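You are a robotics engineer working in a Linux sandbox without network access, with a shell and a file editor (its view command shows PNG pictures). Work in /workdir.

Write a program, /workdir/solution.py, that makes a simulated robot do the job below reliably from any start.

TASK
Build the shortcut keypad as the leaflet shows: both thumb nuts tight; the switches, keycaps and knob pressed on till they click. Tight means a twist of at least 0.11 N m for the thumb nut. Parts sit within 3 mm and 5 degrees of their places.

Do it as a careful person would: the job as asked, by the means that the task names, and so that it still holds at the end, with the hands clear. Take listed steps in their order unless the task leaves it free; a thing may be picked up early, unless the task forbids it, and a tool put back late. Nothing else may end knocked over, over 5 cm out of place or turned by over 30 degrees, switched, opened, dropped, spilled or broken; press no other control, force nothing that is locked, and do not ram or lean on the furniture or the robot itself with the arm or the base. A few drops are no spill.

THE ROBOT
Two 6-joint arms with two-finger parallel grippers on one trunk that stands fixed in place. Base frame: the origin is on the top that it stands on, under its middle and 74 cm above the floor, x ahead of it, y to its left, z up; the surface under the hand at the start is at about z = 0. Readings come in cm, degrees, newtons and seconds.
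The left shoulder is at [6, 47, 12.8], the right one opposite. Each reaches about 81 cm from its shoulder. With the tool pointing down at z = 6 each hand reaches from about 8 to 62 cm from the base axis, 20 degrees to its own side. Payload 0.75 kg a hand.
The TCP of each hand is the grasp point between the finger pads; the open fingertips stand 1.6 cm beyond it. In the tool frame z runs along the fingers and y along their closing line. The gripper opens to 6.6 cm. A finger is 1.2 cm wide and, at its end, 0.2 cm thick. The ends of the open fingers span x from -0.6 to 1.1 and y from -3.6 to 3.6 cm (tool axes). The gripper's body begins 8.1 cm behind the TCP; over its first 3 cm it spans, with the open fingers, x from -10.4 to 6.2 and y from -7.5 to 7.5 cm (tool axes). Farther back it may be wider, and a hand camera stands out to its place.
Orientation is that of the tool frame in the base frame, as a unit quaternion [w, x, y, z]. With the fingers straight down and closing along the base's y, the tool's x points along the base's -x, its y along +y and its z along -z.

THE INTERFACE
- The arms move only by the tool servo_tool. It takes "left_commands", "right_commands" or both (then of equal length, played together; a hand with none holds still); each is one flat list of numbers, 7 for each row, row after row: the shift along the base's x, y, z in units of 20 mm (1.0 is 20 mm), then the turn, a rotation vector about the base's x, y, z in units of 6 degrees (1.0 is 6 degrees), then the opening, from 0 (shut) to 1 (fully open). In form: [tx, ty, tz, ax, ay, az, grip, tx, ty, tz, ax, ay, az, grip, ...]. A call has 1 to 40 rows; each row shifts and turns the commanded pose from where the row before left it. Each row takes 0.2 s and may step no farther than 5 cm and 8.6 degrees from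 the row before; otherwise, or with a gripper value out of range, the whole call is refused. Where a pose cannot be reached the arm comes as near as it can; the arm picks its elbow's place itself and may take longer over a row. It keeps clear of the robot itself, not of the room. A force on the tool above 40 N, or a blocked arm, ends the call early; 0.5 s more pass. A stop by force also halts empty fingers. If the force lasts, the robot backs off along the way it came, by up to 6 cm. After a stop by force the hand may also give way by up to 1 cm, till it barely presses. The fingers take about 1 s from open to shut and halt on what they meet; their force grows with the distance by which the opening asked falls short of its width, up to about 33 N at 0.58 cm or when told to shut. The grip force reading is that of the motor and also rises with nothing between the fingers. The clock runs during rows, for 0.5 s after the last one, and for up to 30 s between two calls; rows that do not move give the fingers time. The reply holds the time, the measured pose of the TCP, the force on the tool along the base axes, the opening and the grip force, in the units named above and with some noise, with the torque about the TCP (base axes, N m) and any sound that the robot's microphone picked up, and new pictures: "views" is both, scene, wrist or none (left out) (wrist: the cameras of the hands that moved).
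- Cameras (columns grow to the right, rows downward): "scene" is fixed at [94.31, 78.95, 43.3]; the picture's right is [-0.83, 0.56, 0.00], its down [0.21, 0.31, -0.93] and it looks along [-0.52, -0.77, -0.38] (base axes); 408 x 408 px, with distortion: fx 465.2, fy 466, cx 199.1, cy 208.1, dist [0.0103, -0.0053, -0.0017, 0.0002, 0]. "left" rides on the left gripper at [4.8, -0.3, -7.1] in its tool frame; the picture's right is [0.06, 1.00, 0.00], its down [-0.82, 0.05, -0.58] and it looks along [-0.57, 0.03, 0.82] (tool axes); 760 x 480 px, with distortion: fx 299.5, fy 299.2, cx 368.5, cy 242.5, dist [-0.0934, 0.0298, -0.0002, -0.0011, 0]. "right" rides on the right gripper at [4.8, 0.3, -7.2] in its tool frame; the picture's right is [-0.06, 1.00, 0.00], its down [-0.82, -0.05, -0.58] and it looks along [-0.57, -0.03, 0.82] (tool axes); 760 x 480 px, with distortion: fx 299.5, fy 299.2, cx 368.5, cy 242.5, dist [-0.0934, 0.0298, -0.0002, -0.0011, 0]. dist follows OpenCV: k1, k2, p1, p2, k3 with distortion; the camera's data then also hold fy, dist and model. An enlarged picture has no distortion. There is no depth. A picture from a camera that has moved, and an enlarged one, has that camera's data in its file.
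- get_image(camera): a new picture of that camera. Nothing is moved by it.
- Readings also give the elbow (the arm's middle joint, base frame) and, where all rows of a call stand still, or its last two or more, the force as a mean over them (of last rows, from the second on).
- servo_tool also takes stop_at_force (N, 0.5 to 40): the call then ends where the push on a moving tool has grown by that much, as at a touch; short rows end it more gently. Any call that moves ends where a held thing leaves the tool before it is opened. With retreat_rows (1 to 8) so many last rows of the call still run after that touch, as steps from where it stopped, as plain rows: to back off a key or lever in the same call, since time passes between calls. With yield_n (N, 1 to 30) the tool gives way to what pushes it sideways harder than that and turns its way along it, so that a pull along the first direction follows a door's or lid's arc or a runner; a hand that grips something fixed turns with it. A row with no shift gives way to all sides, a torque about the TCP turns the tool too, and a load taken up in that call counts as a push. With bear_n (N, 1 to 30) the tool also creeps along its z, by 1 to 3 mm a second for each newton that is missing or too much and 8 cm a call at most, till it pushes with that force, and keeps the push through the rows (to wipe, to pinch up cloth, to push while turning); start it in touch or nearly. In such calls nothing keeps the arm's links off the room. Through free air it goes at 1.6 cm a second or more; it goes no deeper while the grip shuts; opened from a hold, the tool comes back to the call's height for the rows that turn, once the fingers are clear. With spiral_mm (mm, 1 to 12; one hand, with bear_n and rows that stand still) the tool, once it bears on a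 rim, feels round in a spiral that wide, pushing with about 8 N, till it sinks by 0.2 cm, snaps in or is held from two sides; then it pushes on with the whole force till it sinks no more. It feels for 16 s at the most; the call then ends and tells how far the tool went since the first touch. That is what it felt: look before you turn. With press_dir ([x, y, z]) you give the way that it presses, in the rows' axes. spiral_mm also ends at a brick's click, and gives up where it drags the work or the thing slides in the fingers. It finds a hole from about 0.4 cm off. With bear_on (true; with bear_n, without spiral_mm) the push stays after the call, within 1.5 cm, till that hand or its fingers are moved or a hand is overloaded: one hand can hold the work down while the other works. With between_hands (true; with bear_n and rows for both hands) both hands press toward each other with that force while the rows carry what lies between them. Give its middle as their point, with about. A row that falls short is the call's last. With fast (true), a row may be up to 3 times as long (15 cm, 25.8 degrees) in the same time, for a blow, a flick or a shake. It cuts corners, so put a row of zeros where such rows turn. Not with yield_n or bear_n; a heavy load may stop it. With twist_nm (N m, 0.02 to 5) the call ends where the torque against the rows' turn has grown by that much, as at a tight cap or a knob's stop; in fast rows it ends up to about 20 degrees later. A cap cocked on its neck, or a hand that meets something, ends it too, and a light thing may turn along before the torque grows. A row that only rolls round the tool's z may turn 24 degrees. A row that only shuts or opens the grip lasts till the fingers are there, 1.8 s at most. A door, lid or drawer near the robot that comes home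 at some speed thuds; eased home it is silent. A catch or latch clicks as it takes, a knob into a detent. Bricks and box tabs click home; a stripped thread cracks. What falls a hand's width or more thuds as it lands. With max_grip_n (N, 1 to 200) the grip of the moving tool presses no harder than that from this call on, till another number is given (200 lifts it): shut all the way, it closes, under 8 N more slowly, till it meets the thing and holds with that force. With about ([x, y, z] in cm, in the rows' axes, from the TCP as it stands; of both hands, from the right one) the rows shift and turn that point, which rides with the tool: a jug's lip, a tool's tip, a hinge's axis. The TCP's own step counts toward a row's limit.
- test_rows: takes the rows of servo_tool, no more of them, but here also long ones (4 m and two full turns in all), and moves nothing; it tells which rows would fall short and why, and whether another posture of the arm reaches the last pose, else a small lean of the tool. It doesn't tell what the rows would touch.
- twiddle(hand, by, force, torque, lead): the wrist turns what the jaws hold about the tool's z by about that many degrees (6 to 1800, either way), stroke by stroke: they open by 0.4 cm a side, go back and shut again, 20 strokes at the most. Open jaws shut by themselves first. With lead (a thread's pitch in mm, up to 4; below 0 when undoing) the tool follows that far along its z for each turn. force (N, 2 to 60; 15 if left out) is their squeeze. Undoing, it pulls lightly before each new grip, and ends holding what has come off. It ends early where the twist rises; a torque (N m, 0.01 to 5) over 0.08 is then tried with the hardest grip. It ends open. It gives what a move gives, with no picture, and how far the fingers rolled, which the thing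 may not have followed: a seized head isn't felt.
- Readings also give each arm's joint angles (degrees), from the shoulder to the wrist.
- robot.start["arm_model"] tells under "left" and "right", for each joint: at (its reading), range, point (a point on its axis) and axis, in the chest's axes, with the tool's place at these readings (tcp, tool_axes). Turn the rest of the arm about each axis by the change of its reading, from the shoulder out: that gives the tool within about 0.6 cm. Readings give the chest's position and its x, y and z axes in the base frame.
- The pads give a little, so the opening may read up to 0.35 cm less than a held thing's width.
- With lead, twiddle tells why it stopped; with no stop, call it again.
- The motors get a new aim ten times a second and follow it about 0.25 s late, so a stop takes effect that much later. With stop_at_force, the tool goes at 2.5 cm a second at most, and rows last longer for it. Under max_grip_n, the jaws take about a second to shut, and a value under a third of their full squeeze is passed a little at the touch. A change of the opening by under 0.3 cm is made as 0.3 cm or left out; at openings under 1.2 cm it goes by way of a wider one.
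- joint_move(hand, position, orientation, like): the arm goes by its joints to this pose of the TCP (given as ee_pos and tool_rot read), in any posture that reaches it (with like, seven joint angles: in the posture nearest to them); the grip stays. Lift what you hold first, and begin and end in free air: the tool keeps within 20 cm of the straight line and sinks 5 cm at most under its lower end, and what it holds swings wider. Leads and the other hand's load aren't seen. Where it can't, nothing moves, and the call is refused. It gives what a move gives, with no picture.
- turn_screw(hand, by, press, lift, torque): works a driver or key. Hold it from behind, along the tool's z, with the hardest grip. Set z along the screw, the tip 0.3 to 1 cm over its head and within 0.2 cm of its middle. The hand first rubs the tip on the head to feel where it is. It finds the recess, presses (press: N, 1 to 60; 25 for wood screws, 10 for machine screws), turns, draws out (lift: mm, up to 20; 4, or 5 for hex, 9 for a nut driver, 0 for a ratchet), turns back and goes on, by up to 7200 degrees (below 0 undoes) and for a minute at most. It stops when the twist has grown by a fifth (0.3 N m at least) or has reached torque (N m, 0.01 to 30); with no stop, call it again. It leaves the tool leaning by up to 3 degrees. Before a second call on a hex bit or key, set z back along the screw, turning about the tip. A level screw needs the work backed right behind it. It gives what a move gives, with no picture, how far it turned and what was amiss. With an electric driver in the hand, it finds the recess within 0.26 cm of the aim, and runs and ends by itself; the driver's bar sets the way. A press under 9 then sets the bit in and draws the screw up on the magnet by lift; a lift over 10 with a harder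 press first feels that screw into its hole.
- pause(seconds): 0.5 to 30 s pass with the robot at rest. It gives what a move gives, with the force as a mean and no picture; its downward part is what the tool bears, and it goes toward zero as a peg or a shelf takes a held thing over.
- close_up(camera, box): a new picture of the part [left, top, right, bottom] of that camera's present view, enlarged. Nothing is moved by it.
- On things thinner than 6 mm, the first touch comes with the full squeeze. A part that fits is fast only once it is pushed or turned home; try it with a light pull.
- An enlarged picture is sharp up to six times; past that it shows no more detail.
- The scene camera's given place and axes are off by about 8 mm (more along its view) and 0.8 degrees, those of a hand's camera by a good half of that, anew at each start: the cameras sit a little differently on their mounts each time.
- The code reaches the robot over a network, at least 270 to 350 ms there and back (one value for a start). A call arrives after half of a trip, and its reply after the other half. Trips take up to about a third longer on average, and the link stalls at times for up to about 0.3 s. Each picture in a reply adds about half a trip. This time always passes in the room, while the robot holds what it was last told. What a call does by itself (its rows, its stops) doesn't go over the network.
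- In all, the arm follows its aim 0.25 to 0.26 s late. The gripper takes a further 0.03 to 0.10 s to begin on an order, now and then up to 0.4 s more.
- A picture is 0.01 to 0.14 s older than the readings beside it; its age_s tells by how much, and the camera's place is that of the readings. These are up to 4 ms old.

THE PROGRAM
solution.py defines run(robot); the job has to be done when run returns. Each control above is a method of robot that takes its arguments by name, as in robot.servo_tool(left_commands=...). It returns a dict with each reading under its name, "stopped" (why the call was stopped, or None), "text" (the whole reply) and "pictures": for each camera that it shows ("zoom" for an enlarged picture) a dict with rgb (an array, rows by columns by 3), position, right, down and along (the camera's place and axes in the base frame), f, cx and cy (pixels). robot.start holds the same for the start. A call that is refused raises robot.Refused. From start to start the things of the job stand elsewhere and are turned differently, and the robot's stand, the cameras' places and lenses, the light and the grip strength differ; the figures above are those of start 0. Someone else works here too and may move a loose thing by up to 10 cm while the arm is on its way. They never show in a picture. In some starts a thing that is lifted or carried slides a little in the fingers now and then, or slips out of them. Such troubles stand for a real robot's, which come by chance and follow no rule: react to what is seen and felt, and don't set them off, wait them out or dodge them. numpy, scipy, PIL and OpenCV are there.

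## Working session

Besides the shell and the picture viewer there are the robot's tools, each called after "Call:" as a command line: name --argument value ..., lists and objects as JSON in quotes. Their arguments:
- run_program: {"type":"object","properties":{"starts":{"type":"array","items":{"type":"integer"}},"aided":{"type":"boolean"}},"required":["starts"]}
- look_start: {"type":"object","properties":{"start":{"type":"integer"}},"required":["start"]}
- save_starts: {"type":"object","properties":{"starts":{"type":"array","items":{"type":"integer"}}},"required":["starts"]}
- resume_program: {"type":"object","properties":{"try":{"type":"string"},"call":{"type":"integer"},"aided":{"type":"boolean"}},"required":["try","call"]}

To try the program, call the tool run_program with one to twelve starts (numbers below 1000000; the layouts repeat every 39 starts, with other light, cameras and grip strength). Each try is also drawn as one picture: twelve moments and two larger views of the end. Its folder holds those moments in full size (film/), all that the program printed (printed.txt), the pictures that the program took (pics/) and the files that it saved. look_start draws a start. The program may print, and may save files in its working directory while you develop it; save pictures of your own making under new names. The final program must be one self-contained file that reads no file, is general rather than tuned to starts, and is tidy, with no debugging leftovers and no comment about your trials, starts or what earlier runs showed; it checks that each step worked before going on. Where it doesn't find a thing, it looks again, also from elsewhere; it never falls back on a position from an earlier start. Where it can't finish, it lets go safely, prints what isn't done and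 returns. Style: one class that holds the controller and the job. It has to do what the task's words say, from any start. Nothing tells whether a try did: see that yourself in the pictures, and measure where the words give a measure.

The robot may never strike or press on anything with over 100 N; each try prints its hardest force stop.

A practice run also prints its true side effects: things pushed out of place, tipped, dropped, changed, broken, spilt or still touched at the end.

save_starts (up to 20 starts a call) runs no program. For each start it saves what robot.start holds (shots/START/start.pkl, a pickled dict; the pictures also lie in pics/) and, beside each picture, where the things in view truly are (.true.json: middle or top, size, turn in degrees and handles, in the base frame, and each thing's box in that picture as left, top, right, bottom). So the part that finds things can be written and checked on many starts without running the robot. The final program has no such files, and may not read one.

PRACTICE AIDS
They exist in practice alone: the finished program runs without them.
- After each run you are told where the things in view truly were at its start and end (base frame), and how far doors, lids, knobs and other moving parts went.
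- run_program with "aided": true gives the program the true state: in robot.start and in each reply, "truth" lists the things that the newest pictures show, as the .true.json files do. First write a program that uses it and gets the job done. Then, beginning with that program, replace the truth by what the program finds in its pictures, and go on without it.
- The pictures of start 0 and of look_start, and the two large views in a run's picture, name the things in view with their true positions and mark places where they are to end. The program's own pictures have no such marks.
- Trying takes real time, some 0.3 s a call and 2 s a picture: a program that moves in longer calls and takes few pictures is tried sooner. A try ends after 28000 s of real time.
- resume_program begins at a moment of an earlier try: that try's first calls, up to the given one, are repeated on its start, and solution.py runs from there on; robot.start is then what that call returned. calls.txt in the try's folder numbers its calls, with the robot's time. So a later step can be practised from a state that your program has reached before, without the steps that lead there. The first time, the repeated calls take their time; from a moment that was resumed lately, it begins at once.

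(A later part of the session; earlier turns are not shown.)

View /workdir/dev/m.png

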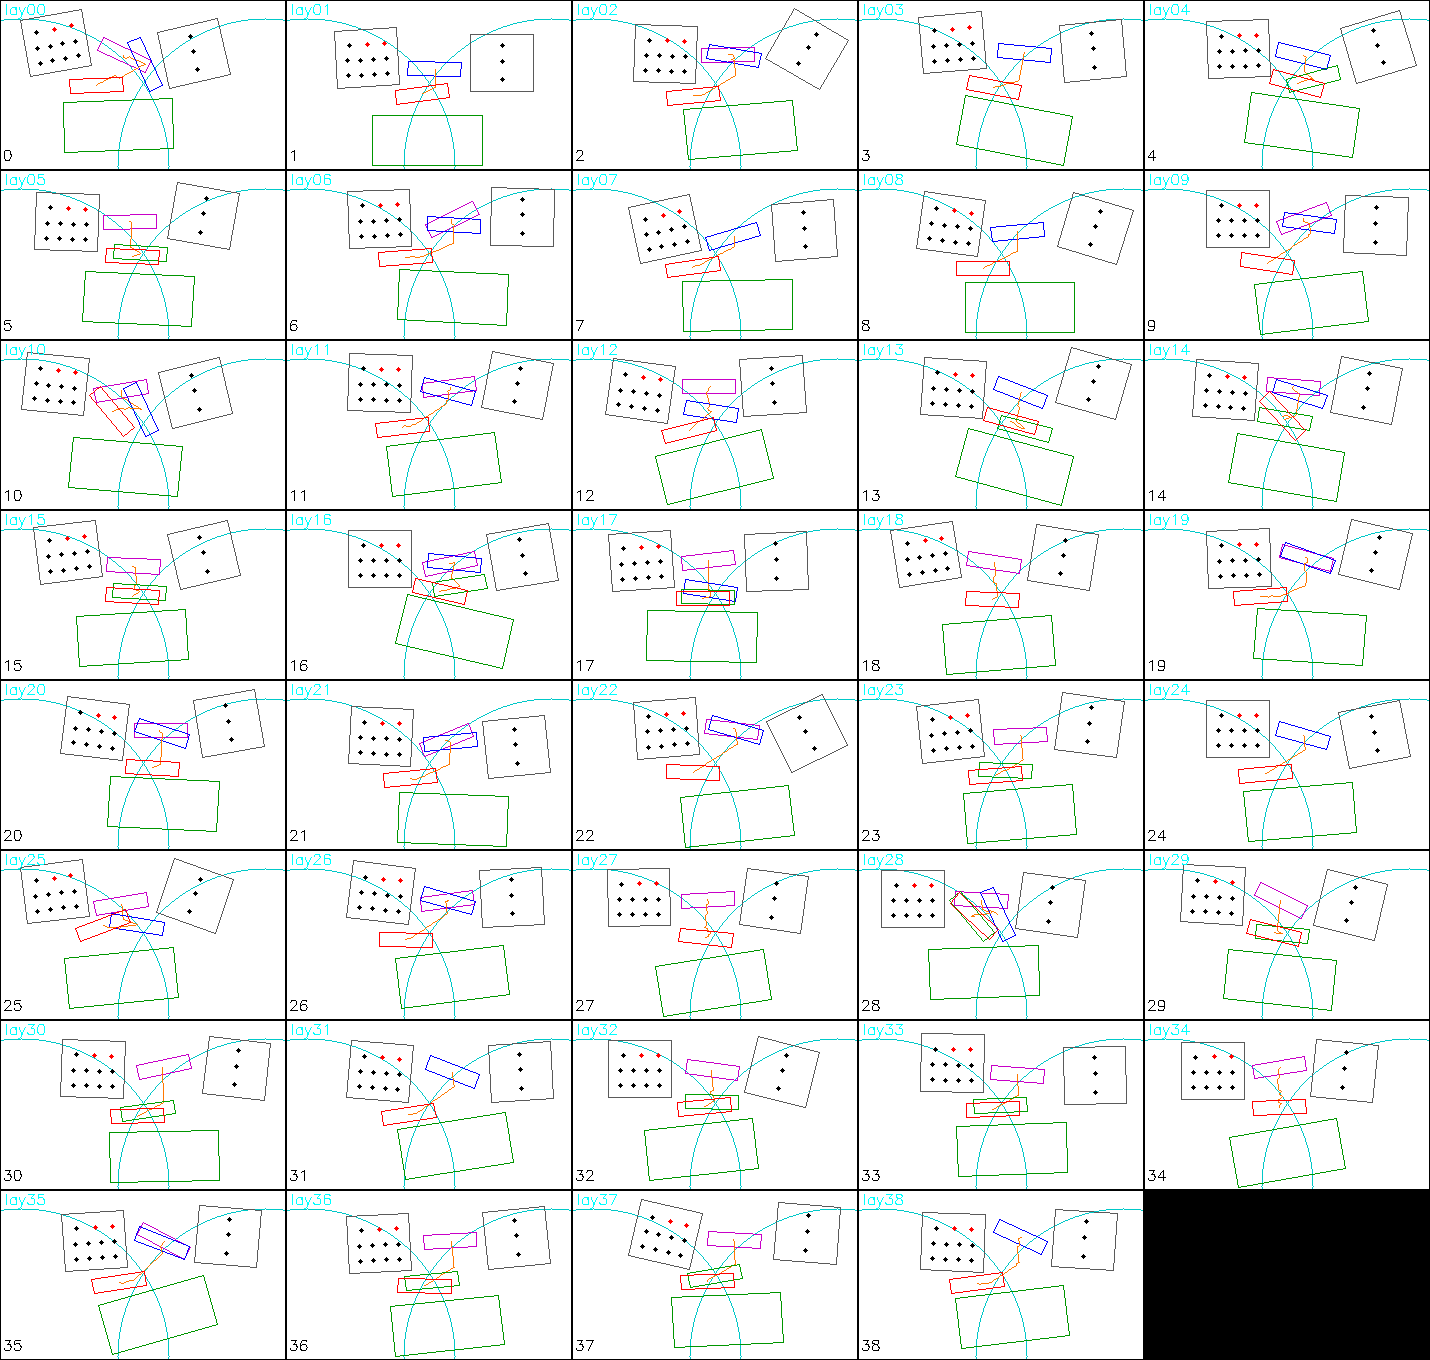

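```bash
cd /workdir; wc -l src/*.py; cat src/a_geometry.py src/b_shapes.py
```

```text
  128 src/a_geometry.py
   98 src/b_shapes.py
  224 src/c_vision.py
   66 src/d_layout.py
   59 src/dev_hooks.py
  285 src/e_control.py
  590 src/f_job.py
 1450 total
"""Builds the shortcut keypad with two arms, finding every part by fitting its shape to the hand cameras' pictures.

Lengths are in cm. A pose is a 4 x 4 matrix. A part's frame lies in the middle of its underside, with z up and,
for the long parts, x toward the knob's end.
"""
from itertools import product
from types import SimpleNamespace as Record

import cv2
import numpy as np
from numpy.linalg import inv, norm
from scipy.ndimage import label, minimum_filter, minimum_filter1d
from scipy.spatial import ConvexHull
from scipy.spatial.transform import Rotation

UP = np.array([0, 0, 1.0])
DOWN = np.diag([-1.0, 1, -1])
FINGERTIP, PAD_MIDDLE, ROLL_AXIS = 1.6, 0.33, 0.08


# ---------------------------------------------------------------- poses

def turn(vector):
    """The rotation matrix of a rotation vector."""
    return cv2.Rodrigues(np.asarray(vector, float))[0]


def turn_of(rotation):
    return Rotation.from_matrix(rotation).as_rotvec()


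def pose(position=(0, 0, 0), rotation=None):
    matrix = np.eye(4)
    matrix[:3, 3] = position
    if rotation is not None:
        matrix[:3, :3] = rotation
    return matrix


def flat(x=0.0, y=0.0, z=0.0, yaw=0.0):
    return pose((x, y, z), turn(UP * np.radians(yaw)))


def yaw_of(frame):
    return np.degrees(np.arctan2(frame[1, 0] - frame[0, 1], frame[0, 0] + frame[1, 1]))


def lean_of(frame):
    return np.degrees(np.arccos(np.clip(abs(frame[2, 2]), 0, 1)))


def raised(frame, height):
    return pose(UP * height) @ frame


def carry(frame, points):
    return np.asarray(points, float) @ frame[:3, :3].T + frame[:3, 3]


def between(first, second):
    """Shift and turn from one pose to another, in the first one's axes."""
    change = inv(first) @ second
    return np.r_[change[:3, 3], turn_of(change[:3, :3])]


def stepped(frame, change):
    return frame @ pose(change[:3], turn(change[3:]))


def wrap(angle, period=360):
    return (angle + period / 2) % period - period / 2


def righting(axis):
    """The smallest rotation vector that stands an axis upright."""
    across = np.cross(axis, UP)
    return across * np.arctan2(norm(across), axis[2]) / (norm(across) + 1e-12)


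def facing(yaw, tilt=0.0):
    """A tool pointing down whose camera looks toward yaw; a positive tilt swings the wrist that way too."""
    return turn(UP * np.radians(yaw)) @ turn((0, np.radians(tilt), 0)) @ DOWN


def pinching(point, yaw, tilt=0.0, across=PAD_MIDDLE):
    """The tool pose that has the fingertips at a point: their middle, or another spot across their width."""
    return pose(point, facing(yaw, tilt)) @ flat(-across, 0, -FINGERTIP)


def levelled(frame, z):
    return flat(*frame[:2, 3], z, yaw_of(frame))


# ---------------------------------------------------------------- the arm

UPPER_ARM, FOREARM, HAND_LENGTH = np.array([5.955, 0, 30]), 30.0, 19.97
FULL_OPENING = 6.6
ROLL_LIMIT = 166


def chain(shoulder, joints):
    """The tool's pose and the Jacobian at these joint angles."""
    links = (UP * 0, UPPER_ARM, UP * FOREARM, UP * 0, UP * 0, UP * HAND_LENGTH)
    rotation, point, points, axes = np.eye(3), shoulder, [], []
    for axis, angle, link in zip(np.eye(3)[[2, 1, 1, 2, 1, 2]], joints, links):
        points.append(point)
        axes.append(rotation @ axis)
        rotation = rotation @ turn(axis * angle)
        point = point + rotation @ link
    return pose(point, rotation), np.vstack([np.cross(axes, point - np.array(points)).T, np.transpose(axes)])


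def arm_angles(wrist):
    """Waist, shoulder and elbow angles for wrist positions measured from the shoulder."""
    upper, crook = norm(UPPER_ARM), np.arctan2(UPPER_ARM[0], UPPER_ARM[2])
    x, y, z = np.moveaxis(wrist, -1, 0)
    bend = np.arccos(np.clip((x * x + y * y + z * z - upper ** 2 - FOREARM ** 2) / (2 * upper * FOREARM), -1, 0.995))
    rise = np.arctan2(np.hypot(x, y), z) - np.arctan2(FOREARM * np.sin(bend), upper + FOREARM * np.cos(bend))
    return np.arctan2(y, x), rise - crook, bend + crook


def joints_for(shoulder, tool):
    waist, rise, bend = arm_angles(tool[:3, 3] - HAND_LENGTH * tool[:3, 2] - shoulder)
    rest = (turn(UP * waist) @ turn((0, rise + bend, 0))).T @ tool[:3, :3]
    return np.array([waist, rise, bend, np.arctan2(rest[1, 2], rest[0, 2]), np.arccos(rest[2, 2]),
                     np.arctan2(rest[2, 1], -rest[2, 0])])


# ---------------------------------------------------------------- shapes: lists of convex solids and flat marks

def oblong(length, width, z, x=0.0, y=0.0):
    return np.array([(x + a * length / 2, y + b * width / 2, z) for a, b in ((1, 1), (-1, 1), (-1, -1), (1, -1))])


def circle(diameter, z, x=0.0, y=0.0, sides=24):
    angle = (np.arange(sides) + 0.5) * 2 * np.pi / sides
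    return np.c_[x + diameter / 2 * np.cos(angle), y + diameter / 2 * np.sin(angle), np.full(sides, float(z))]


def rounded(length, width, radius, z):
    corner = circle(2 * radius, z, sides=16)
    return corner + np.sign(corner) * (length / 2 - radius, width / 2 - radius, 0)


def solid(paint, *rings, creases=False, hollow=False, silent=False):
    """The hull of some rings. Each edge holds its ends, its two faces' normals and a point on its inner side."""
    points = np.vstack(rings)
    hull = ConvexHull(points)
    normals = hull.equations[:, :3]
    edges = [(*points[np.delete(corners, k)], normals[i], normals[j], points.mean(0))
             for i, (corners, neighbours) in enumerate(zip(hull.simplices, hull.neighbors))
             for k, j in enumerate(neighbours) if i < j and normals[i] @ normals[j] < 0.9999]
    return Record(paint=paint, planes=np.unique(hull.equations.round(5), axis=0), points=points, creases=creases,
                  hollow=hollow, edges=np.array(edges)[:0 if silent else None])


def block(paint, xs, ys, zs, **options):
    return solid(paint, [(x, y, z) for x in xs for y in ys for z in zs], **options)


def mark(paint, ring, hole=False, creases=False):
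    middle = ring.mean(0)
    edges = [(a, b, UP, UP * creases, a + b - middle if hole else middle) for a, b in zip(ring, np.roll(ring, -1, 0))]
    return Record(paint=paint, planes=None, points=ring, creases=creases, edges=np.array(edges))


STUDS = ((8.6, 0.5), (-8.6, 0.5))
KEYS = dict(red=-5.4, yellow=-3.0, green=-0.6, blue=1.8)
DIAL = 5.08
STUD_TOP, PLATE_TOP, TRAY_FLOOR = 3.2, 2.3, 0.45


def case_shape():
    pieces = [block('purple', (-10.18, 10.18), (-2.685, 2.685), (0.2, 0.45))]
    for x, y in STUDS:
        end = np.sign(x)
        pieces += [block('purple', (end * 9.81, end * 10.18), (-2.685, 2.685), (0.2, 1.8), creases=True),
                   block('purple', (end * 5.56, end * 5.87), (-1.15, 1.15), (0.45, 1), creases=True),
                   solid('purple', circle(1.4, 0.45, x, y, 12), circle(1.4, 1.6, x, y, 12)),
                   solid('grey', *(circle(d, z, x, y, 12) for d, z in ((0.62, 1.6), (0.62, 2.98), (0.38, STUD_TOP))))]
        for side in (-1, 1):
            pieces += [block('purple', (end * 1.61, end * 9.81), (side * 2.315, side * 2.685), (0.2, 1.8), creases=True),
                       block('purple', (end * 3.61, end * 5.56), (side * 0.84, side * 1.15), (0.45, 1), creases=True)]
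    return pieces


def board_shape():
    return [block('green', (-9.58, 9.58), (-2.13, 2.13), (0, 0.16)),
            *(mark('green', circle(0.69, 0.16, x, y, 12), hole=True) for x, y in STUDS),
            *(mark('green', circle(0.3, 0.16, x, 0, 8), hole=True) for x in KEYS.values()),
            solid('grey', oblong(1.2, 1.2, 0.16, DIAL), oblong(1.2, 1.2, 0.9, DIAL), silent=True),
            solid('grey', circle(0.6, 0.9, DIAL, 0, 12), circle(0.6, 1.78, DIAL, 0, 12), silent=True)]


def plate_shape():
    return [block('white', (-10.2, 10.2), (-2.695, 2.695), (0, 0.5), silent=True), mark('white', oblong(20.4, 5.39, 0.5)),
            *(mark('white', oblong(1.425, 1.425, 0.5, x), hole=True) for x in (*KEYS.values(), DIAL)),
            *(mark('white', circle(0.68, 0.5, x, y, 12), hole=True) for x, y in STUDS)]


def finger_shape(side):
    """One finger about its inner face: the blade that shows as an outline, and the knuckle that only hides things."""
    blade = np.vstack([oblong(1.0, 0.175, 1.6, 0.333, 0.08), oblong(4.96, 2.61, -5.4, -0.29, 2.025)])
    knuckle = [(x, y, z) for x in (-3, 2.3) for y, z in ((1.3, -1.2), (4, -2), (5, -7), (1.3, -7))]
    return [solid('dark', blade * (1, side, 1)), solid('dark', np.multiply(knuckle, (1, side, 1)), silent=True)]


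FINGERS = {side: finger_shape(side) for side in (-1, 1)}
SHAPES = dict(
    case=case_shape(), board=board_shape(), plate=plate_shape(),
    weight=[solid('brass', oblong(11, 1.6, 0), oblong(11, 1.6, 0.94), oblong(10.88, 1.48, 1.0))],
    tray=[solid('grey', rounded(23.4, 21.4, 1.27, 0), rounded(24, 22, 1.27, 1.16), hollow=True)],
    leaflet=[solid('grey', oblong(42, 0.2, 0, -21, 0.1), oblong(42, 0.2, 26.5, -21, 13.6))],
    nut=[solid('dark', circle(2.44, 0), circle(2.44, 1.27))],
    knob=[solid('orange', circle(2.38, 0), circle(2.38, 1.59), circle(2.06, 1.7))],
    switch=[solid('dark', oblong(1.35, 1.35, 0), oblong(1.35, 1.35, 0.5)),
            solid('dark', oblong(1.558, 1.558, 0.5), oblong(1.558, 1.558, 0.834), oblong(1.243, 1.243, 1.105), creases=True),
            mark('red', oblong(0.72, 0.72, 1.13)), block('red', (-0.2, 0.2), (-0.2, 0.2), (1.1, 1.5), silent=True)],
    **{colour: [solid(colour, oblong(1.766, 1.766, 0), oblong(1.766, 1.766, 0.79), oblong(1.446, 1.446, 1.172), creases=True)]
       for colour in KEYS})


def jaws(tool, opening):
    return [(shape, tool @ flat(0, side * opening / 2)) for side, shape in FINGERS.items()]
```

```bash
cd /workdir; cat src/c_vision.py src/d_layout.py
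```

```text
# ---------------------------------------------------------------- pictures

HUES = dict(purple=(268, 30, 0.37), green=(140, 35, 0.37), red=(0, 17, 0.5), yellow=(47, 14, 0.7), blue=(200, 25, 0.4),
            orange=(26, 12, 0.75), brass=(40, 22, 0.75))


def view_of(picture):
    rgb = cv2.GaussianBlur(picture['rgb'].astype(np.float32) / 255, (0, 0), 0.7)
    lens = np.array([[picture['f'], 0, picture['cx']], [0, picture.get('fy', picture['f']), picture['cy']], [0, 0, 1]])
    axes = Rotation.from_matrix(np.transpose([picture['right'], picture['down'], picture['along']])).as_matrix()
    return Record(rgb=rgb, hsv=cv2.cvtColor(rgb, cv2.COLOR_RGB2HSV), lens=lens, size=np.array(rgb.shape[1::-1]), maps={}, blockers=[],
                  dist=np.array(picture.get('dist', np.zeros(5)), float), pose=pose(picture['position'], axes))


def likeness(paint, hsv):
    """Grows by about one from the surroundings to a surface of this paint."""
    hue, saturation, value = np.moveaxis(hsv, -1, 0)
    if paint in HUES:
        middle, span, vivid = HUES[paint]
        return (np.clip(2.5 - 1.5 * np.abs(wrap(hue - middle)) / span, 0, 1)
                * np.clip((saturation - 0.22) / (vivid - 0.22), 0, 1) * np.clip(value / 0.06 - 1, 0, 1))
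    if paint == 'dark':
        return -1.4 * np.log(value + 0.03)
    if paint == 'grey':
        return np.clip((0.36 - saturation) / 0.15, 0, 1) * np.clip(value / 0.1 - 1, 0, 1)
    return 2 * np.log(value * (1 - saturation) + 0.05)


def paint_map(view, paint):
    if paint not in view.maps:
        view.maps[paint] = likeness(paint, view.hsv).astype(np.float32)
    return view.maps[paint]


def project(view, points):
    """Pixels of points given in the camera's frame."""
    x, y = (points[:, :2] / np.maximum(points[:, 2:], 0.3)).T
    k1, k2, p1, p2, k3 = view.dist
    r = np.minimum(x * x + y * y, 4)
    scale = 1 + r * (k1 + r * (k2 + r * k3))
    bent = np.c_[x * scale + 2 * p1 * x * y + p2 * (r + 2 * x * x), y * scale + p1 * (r + 2 * y * y) + 2 * p2 * x * y]
    return bent * np.diag(view.lens)[:2] + view.lens[:2, 2]


def rays(view, pixels):
    pixels = np.asarray(pixels, float).reshape(-1, 1, 2)
    plain = cv2.undistortPointsIter(pixels, view.lens, view.dist, None, None, (cv2.TERM_CRITERIA_COUNT, 12, 0))[:, 0]
    return np.c_[plain, np.ones(len(plain))]


def in_frame(view, pixels, border=4):
    return (pixels > border).all(-1) & (pixels < view.size - 1 - border).all(-1)


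def lookup(image, pixels):
    pixels = pixels.astype(np.float32)
    return cv2.remap(image, pixels[..., 0], pixels[..., 1], cv2.INTER_LINEAR, borderMode=cv2.BORDER_REPLICATE)


def first_hits(directions, bodies):
    """Depth, body number and paint of the first solid that each ray from the camera meets."""
    depth, owner = np.full(len(directions), np.inf), np.full(len(directions), -1)
    paint = np.full(len(directions), '', 'U8')
    for index, (shape, place) in enumerate(bodies):
        local, eye = directions @ place[:3, :3], inv(place)[:3, 3]
        for piece in shape:
            if piece.planes is not None:
                slope = piece.planes[:, :3] @ local.T + 1e-12
                reach = -(piece.planes[:, :3] @ eye + piece.planes[:, 3])[:, None] / slope
                enter, leave = np.where(slope < 0, reach, 0).max(0), np.where(slope > 0, reach, np.inf).min(0)
                surface = leave if piece.hollow else enter
                hit = (enter < leave) & (surface < depth)
                depth[hit], owner[hit], paint[hit] = surface[hit], index, piece.paint
    return depth, owner, paint


def outline(view, bodies, others, spacing=5.0):
    """Points along the visible edges of some bodies, with their pixels and outward normals in the picture."""
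    parts = []
    for index, (shape, place) in enumerate(bodies):
        eye = inv(place)[:3, 3]
        for piece in shape:
            start, end, first, second, inner = piece.edges.transpose(1, 0, 2)
            front = [((eye - start) * normal).sum(1) > 0 for normal in (first, second)]
            crease = front[0] & front[1] & piece.creases & ((first * second).sum(1) < 0.95)
            use = (front[0] != front[1]) | crease
            start, end, inner = (carry(place, points[use]) for points in (start, end, inner))
            count = np.clip(norm(project(view, start) - project(view, end), axis=1) / spacing, 1, 80).astype(int)
            k = np.repeat(np.arange(len(start)), count)
            share = (np.arange(len(k)) - np.repeat(np.cumsum(count) - count, count) + 0.5) / count[k]
            parts.append((start[k] + share[:, None] * (end - start)[k], (end - start)[k], inner[k], crease[use][k],
                          *(np.full(len(k), value) for value in (index, piece.planes is None, piece.paint))))
    columns = [np.concatenate(column) for column in zip(*parts)]
    shown = (columns[0][:, 2] > 1) & in_frame(view, project(view, columns[0]))
    if not shown.any():
        return None
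    point, along, inner, crease, owner, marked, paint = (column[shown] for column in columns)
    at = project(view, point)
    tangent = project(view, point + 1e-3 * along) - at
    normal = tangent[:, ::-1] * (1, -1) / (norm(tangent, axis=1, keepdims=True) + 1e-12)
    normal *= np.sign(((at - project(view, point + 1e-3 * (inner - point))) * normal).sum(1))[:, None]
    hits = first_hits(rays(view, np.vstack([at - 2.5 * normal, at, at + 3 * normal])), [*bodies, *others])
    depth, whose, seen = (hit.reshape(3, -1) for hit in hits)
    free = depth > point[:, 2] - 0.05
    keep = free[1] & (whose[0] == owner) & (free[2] | (whose[2] == owner))
    keep &= crease | marked | ((seen[0] == paint) & (seen[2] != paint))
    if not (keep & ~crease).any():
        return None
    return Record(point=point[keep], at=at[keep], normal=normal[keep], paint=paint[keep], crease=crease[keep])


def painted(view, samples, pixels):
    found = np.zeros(pixels.shape[:-1], np.float32)
    for paint in set(samples.paint):
        rows = samples.paint == paint
        found[rows] = lookup(paint_map(view, paint), pixels[rows])
    return found


def best_shift(view, samples, reach):
    """The shift of a whole outline that best puts its paints inside it and other colours outside."""
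    grid = np.arange(-20, 21) * reach / 20
    shifts = np.stack(np.meshgrid(grid, grid), -1).reshape(-1, 2)
    at, gap = samples.at[:, None] + shifts, (2 + reach / 12) * samples.normal[:, None]
    score = np.clip(painted(view, samples, at - gap) - painted(view, samples, at + gap), -1, 1)[~samples.crease].mean(0)
    score = cv2.GaussianBlur(score.reshape(41, 41), (0, 0), 1).ravel()
    return shifts[np.argmax(score - 0.04 * (shifts ** 2).sum(1) / reach ** 2)]


def edge_offsets(view, samples, reach):
    """For each outline point: how far along its normal the picture shows a fitting edge, and how clearly."""
    steps = np.arange(-reach - 2.5, reach + 2.51, 0.5)
    at = samples.at[:, None] + steps[:, None] * samples.normal[:, None]
    aside = 1.5 * samples.normal[:, None, ::-1] * (1, -1)
    rgb = sum(lookup(view.rgb, at + k * aside) for k in (-1, 0, 1)) / 3
    like = painted(view, samples, at)
    slope = norm(rgb[:, 6:-2] - rgb[:, 2:-6], axis=2)
    middle = slope[:, 1:-1]
    drop = np.where(samples.crease[:, None], 0.5 * (reach < 5), np.minimum(like[:, :-10] - like[:, 10:], 1))
    peaks = (middle >= slope[:, :-2]) & (middle > slope[:, 2:])
    score = np.sqrt(middle) * drop * peaks * (1 - 0.5 * (steps[5:-5] / reach) ** 2)
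    best, rows = score.argmax(1), np.arange(len(score))
    before, peak, after = (slope[rows, best + k] for k in range(3))
    offset = steps[5 + best] + 0.25 * np.clip((before - after) / (before - 2 * peak + after - 1e-9), -1, 1)
    return offset, np.clip(score[rows, best] / 0.2, 0, 1) * (score[rows, best] > 0.04)


def fit(view, group, guess, spread, others=(), search=0, reaches=(12, 8, 5, 3, 2.5, 2), prior=None):
    """Lays a rigid group of (shape, place) onto the picture's edges; all poses are in the camera's frame.

    spread tells how far the prior may be off, in cm and degrees along the group's axes. The result's share is the
    part of the outline that the picture confirms.
    """
    prior = guess if prior is None else prior
    stiffness = np.diag(1 / np.r_[spread[:3], np.radians(spread[3:])] ** 2)
    place = guess
    for reach in (0,) * bool(search) + tuple(reaches):
        samples = outline(view, [(shape, place @ at) for shape, at in group], others)
        if samples is None:
            return Record(pose=guess, share=0.0, count=0, samples=None)
        if reach:
            offset, trust = edge_offsets(view, samples, reach)
        else:
            offset, trust = samples.normal @ best_shift(view, samples, search), np.ones(len(samples.at))
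        goal, local = samples.at + offset[:, None] * samples.normal, carry(inv(place), samples.point)
        scale, softening = (max(reach / 3, 0.6), 2 if reach < 5 else 1) if reach else (4, 0)

        def miss(frame):
            return ((project(view, carry(frame, local)) - goal) * samples.normal).sum(1)

        for _ in range(4):
            errors = miss(place)
            slopes = np.transpose([(miss(stepped(place, change)) - errors) / 1e-4 for change in np.eye(6) * 1e-4])
            weight = trust / (1 + (errors / scale) ** 2) ** softening / (2 * scale) ** 2
            curvature = slopes.T * weight @ slopes + stiffness
            pull = slopes.T @ (weight * errors) + stiffness @ between(prior, place)
            place = stepped(place, -np.linalg.solve(curvature, pull))
    samples.good = (trust > 0) & (np.abs(miss(place)) < 1.2)
    return Record(pose=place, share=samples.good[~samples.crease].mean(), count=int(samples.good.sum()), samples=samples,
                  doubt=np.sqrt(np.diag(inv(curvature))))


def clear_of_fingers(view):
    """A picture that is 1 wherever the camera sees past its own fingers."""
    if 'clear' not in view.maps:
        clear = np.ones(view.size[::-1], np.float32)
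        for shape, place in view.blockers:
            for piece in shape:
                points = carry(place, np.linspace(piece.points[:, None], piece.points, 8).reshape(-1, 3))
                pixels = project(view, points[(norm(points[:, :2], axis=1) < 2 * points[:, 2])])
                if len(pixels):
                    cv2.fillConvexPoly(clear, cv2.convexHull(pixels.astype(np.int32)), 0)
        view.maps['clear'] = clear
    return view.maps['clear']


def scan(view, group, middle, radius, yaws, step):
    """Slides a group's outline over a level patch of the room. Gives (score, place) for its best few spots."""
    to_camera, rows = inv(view.pose), []
    grid = np.stack(np.meshgrid(*[np.arange(-7, 8) * step] * 2, [0]), -1).reshape(-1, 3)
    count = np.ceil(radius / step / 15 - 0.5)
    for tile in product(*[np.arange(-count, count + 1) * 15 * step] * 2, [0]):
        for yaw in yaws:
            centre = np.add(middle, tile)
            samples = outline(view, [(shape, to_camera @ flat(*centre, yaw) @ at) for shape, at in group], [], 4)
            if samples is None:
                continue
            use = np.flatnonzero(~samples.crease)
            use = use[::len(use) // 70 + 1]
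            probes, normal = Record(paint=samples.paint[use]), samples.normal[use, None]
            points = samples.point[use, None] + grid @ to_camera[:3, :3].T
            at = project(view, points.reshape(-1, 3)).reshape(len(use), -1, 2)
            gap = normal * (1.5 + np.abs(((at - samples.at[use, None]) * normal).sum(2)).max(1) / 18)[:, None, None]
            seen = lookup(clear_of_fingers(view), at + gap) * lookup(clear_of_fingers(view), at - gap) * in_frame(view, at)
            contrast = np.clip(painted(view, probes, at - gap) - painted(view, probes, at + gap), -1, 1)
            score = (contrast * seen).sum(0) / np.maximum(seen.sum(0), max(0.7 * len(use), 20))
            rows.append(np.c_[score, centre + grid, np.full(len(grid), yaw)])
    rows, spots = np.vstack([np.zeros((0, 5)), *rows]), []
    rows = rows[(rows[:, 0] > 0.12) & (norm(rows[:, 1:4] - middle, axis=1) < radius)]
    while len(rows) and len(spots) < 7:
        best = rows[rows[:, 0].argmax()]
        spots.append((best[0], flat(*best[1:])))
        rows = rows[norm(rows[:, 1:3] - best[1:3], axis=1) > 6 * step]
    return spots
# ---------------------------------------------------------------- room on the bench (for one pose or arrays of them)

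REACH = 59.3
HAND_BALLS = np.array([(0.3, 3.4, 1.3, 0.5), (0.3, -3.4, 1.3, 0.5), (0, 3.5, -4, 2.5), (0, -3.5, -4, 2.5), (0, 5.5, -10, 2.5),
                       (0, -5.5, -10, 2.5), (-8, 0, -10, 3.2), (4.5, 0, -9.5, 2.8), (0, 0, -HAND_LENGTH, 4)])
CASE_RIM = np.array([(x, y, 0) for x in np.linspace(-10.2, 10.2, 13) for y in (-2.7, 2.7)])


def spread_out(frames, points):
    return points @ np.swapaxes(frames[..., :3, :3], -1, -2) + frames[..., None, :3, 3]


def off_leaflet(leaflet, points):
    """How far points lie outside the leaflet, whose frame is at the left end of its front edge."""
    x, y, z = np.moveaxis(carry(inv(leaflet), points), -1, 0)
    outside = np.stack([np.abs(x + 21) - 21, np.maximum(0.454 * z - 0.891 * y, np.maximum(z - 26.5, y - 19.3))])
    return norm(np.maximum(outside, 0), axis=0) + np.minimum(outside.max(0), 0)


def off_tray(tray, points):
    outside = np.abs(carry(inv(tray), points)[..., :2]) - (10.8, 9.8)
    return norm(np.maximum(outside, 0), axis=-1) + np.minimum(outside.max(-1), 0) - 1.2


def leeway(shoulder, leaflet, tools):
    """What an arm has to spare at these tool poses: the least of its reach, its wrist's roll and its gap to the leaflet."""
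    balls = spread_out(tools, HAND_BALLS[:, :3])
    wrist = balls[..., -1, :] - shoulder
    waist, rise, _ = arm_angles(wrist)
    outward = UPPER_ARM[0] * np.cos(rise) + UPPER_ARM[2] * np.sin(rise)
    elbow = np.stack([outward * np.cos(waist), outward * np.sin(waist),
                      UPPER_ARM[2] * np.cos(rise) - UPPER_ARM[0] * np.sin(rise)], -1)
    links = shoulder + np.concatenate([np.linspace(0.6 * elbow, elbow, 3, axis=-2), np.linspace(elbow, wrist, 6, axis=-2)], -2)
    roll = wrap(np.degrees(np.arctan2(-tools[..., 0, 1], tools[..., 1, 1]) - waist))
    gap = np.minimum(off_leaflet(leaflet, links).min(-1) - 3.5, (off_leaflet(leaflet, balls) - HAND_BALLS[:, 3]).min(-1))
    return np.min([REACH - norm(wrist, axis=-1), (ROLL_LIMIT - np.abs(roll)) / 3, 1.5 * gap], 0)


def bench_grid(leaflet):
    """Places for the case, in rows along the leaflet's front edge."""
    along, across, turns = np.arange(-48.0, 26), np.arange(-36, 16, 0.5), np.arange(-90, 46, 7.5)
    places = np.tile([flat(yaw=angle) for angle in turns], (len(along), len(across), 1, 1, 1))
    places[..., 0, 3], places[..., 1, 3] = along[:, None, None], across[:, None]
    return leaflet @ places


def travel_costs(toll, start):
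    """The least sum of tolls from one cell of a grid to each other cell."""
    costs = np.full(toll.shape, np.inf)
    costs[start] = 0
    while True:
        better = np.minimum(costs, minimum_filter(costs, 3, mode='nearest') + toll)
        if (better == costs).all():
            return costs
        costs = better


def way_to(costs, cell):
    """The cells from the start of travel_costs to a cell, as straight as the costs allow."""
    cells, origin = [np.array(cell)], np.argwhere(costs == 0)[0]
    while costs[tuple(cells[-1])] > 0:
        near = np.clip(cells[-1] + list(product((-1, 0, 1), repeat=3)), 0, np.array(costs.shape) - 1)
        cells.append(near[np.argmin(costs[tuple(near.T)] + 0.02 * norm(near - origin, axis=1))])
    return tuple(np.transpose(cells[::-1]))
```

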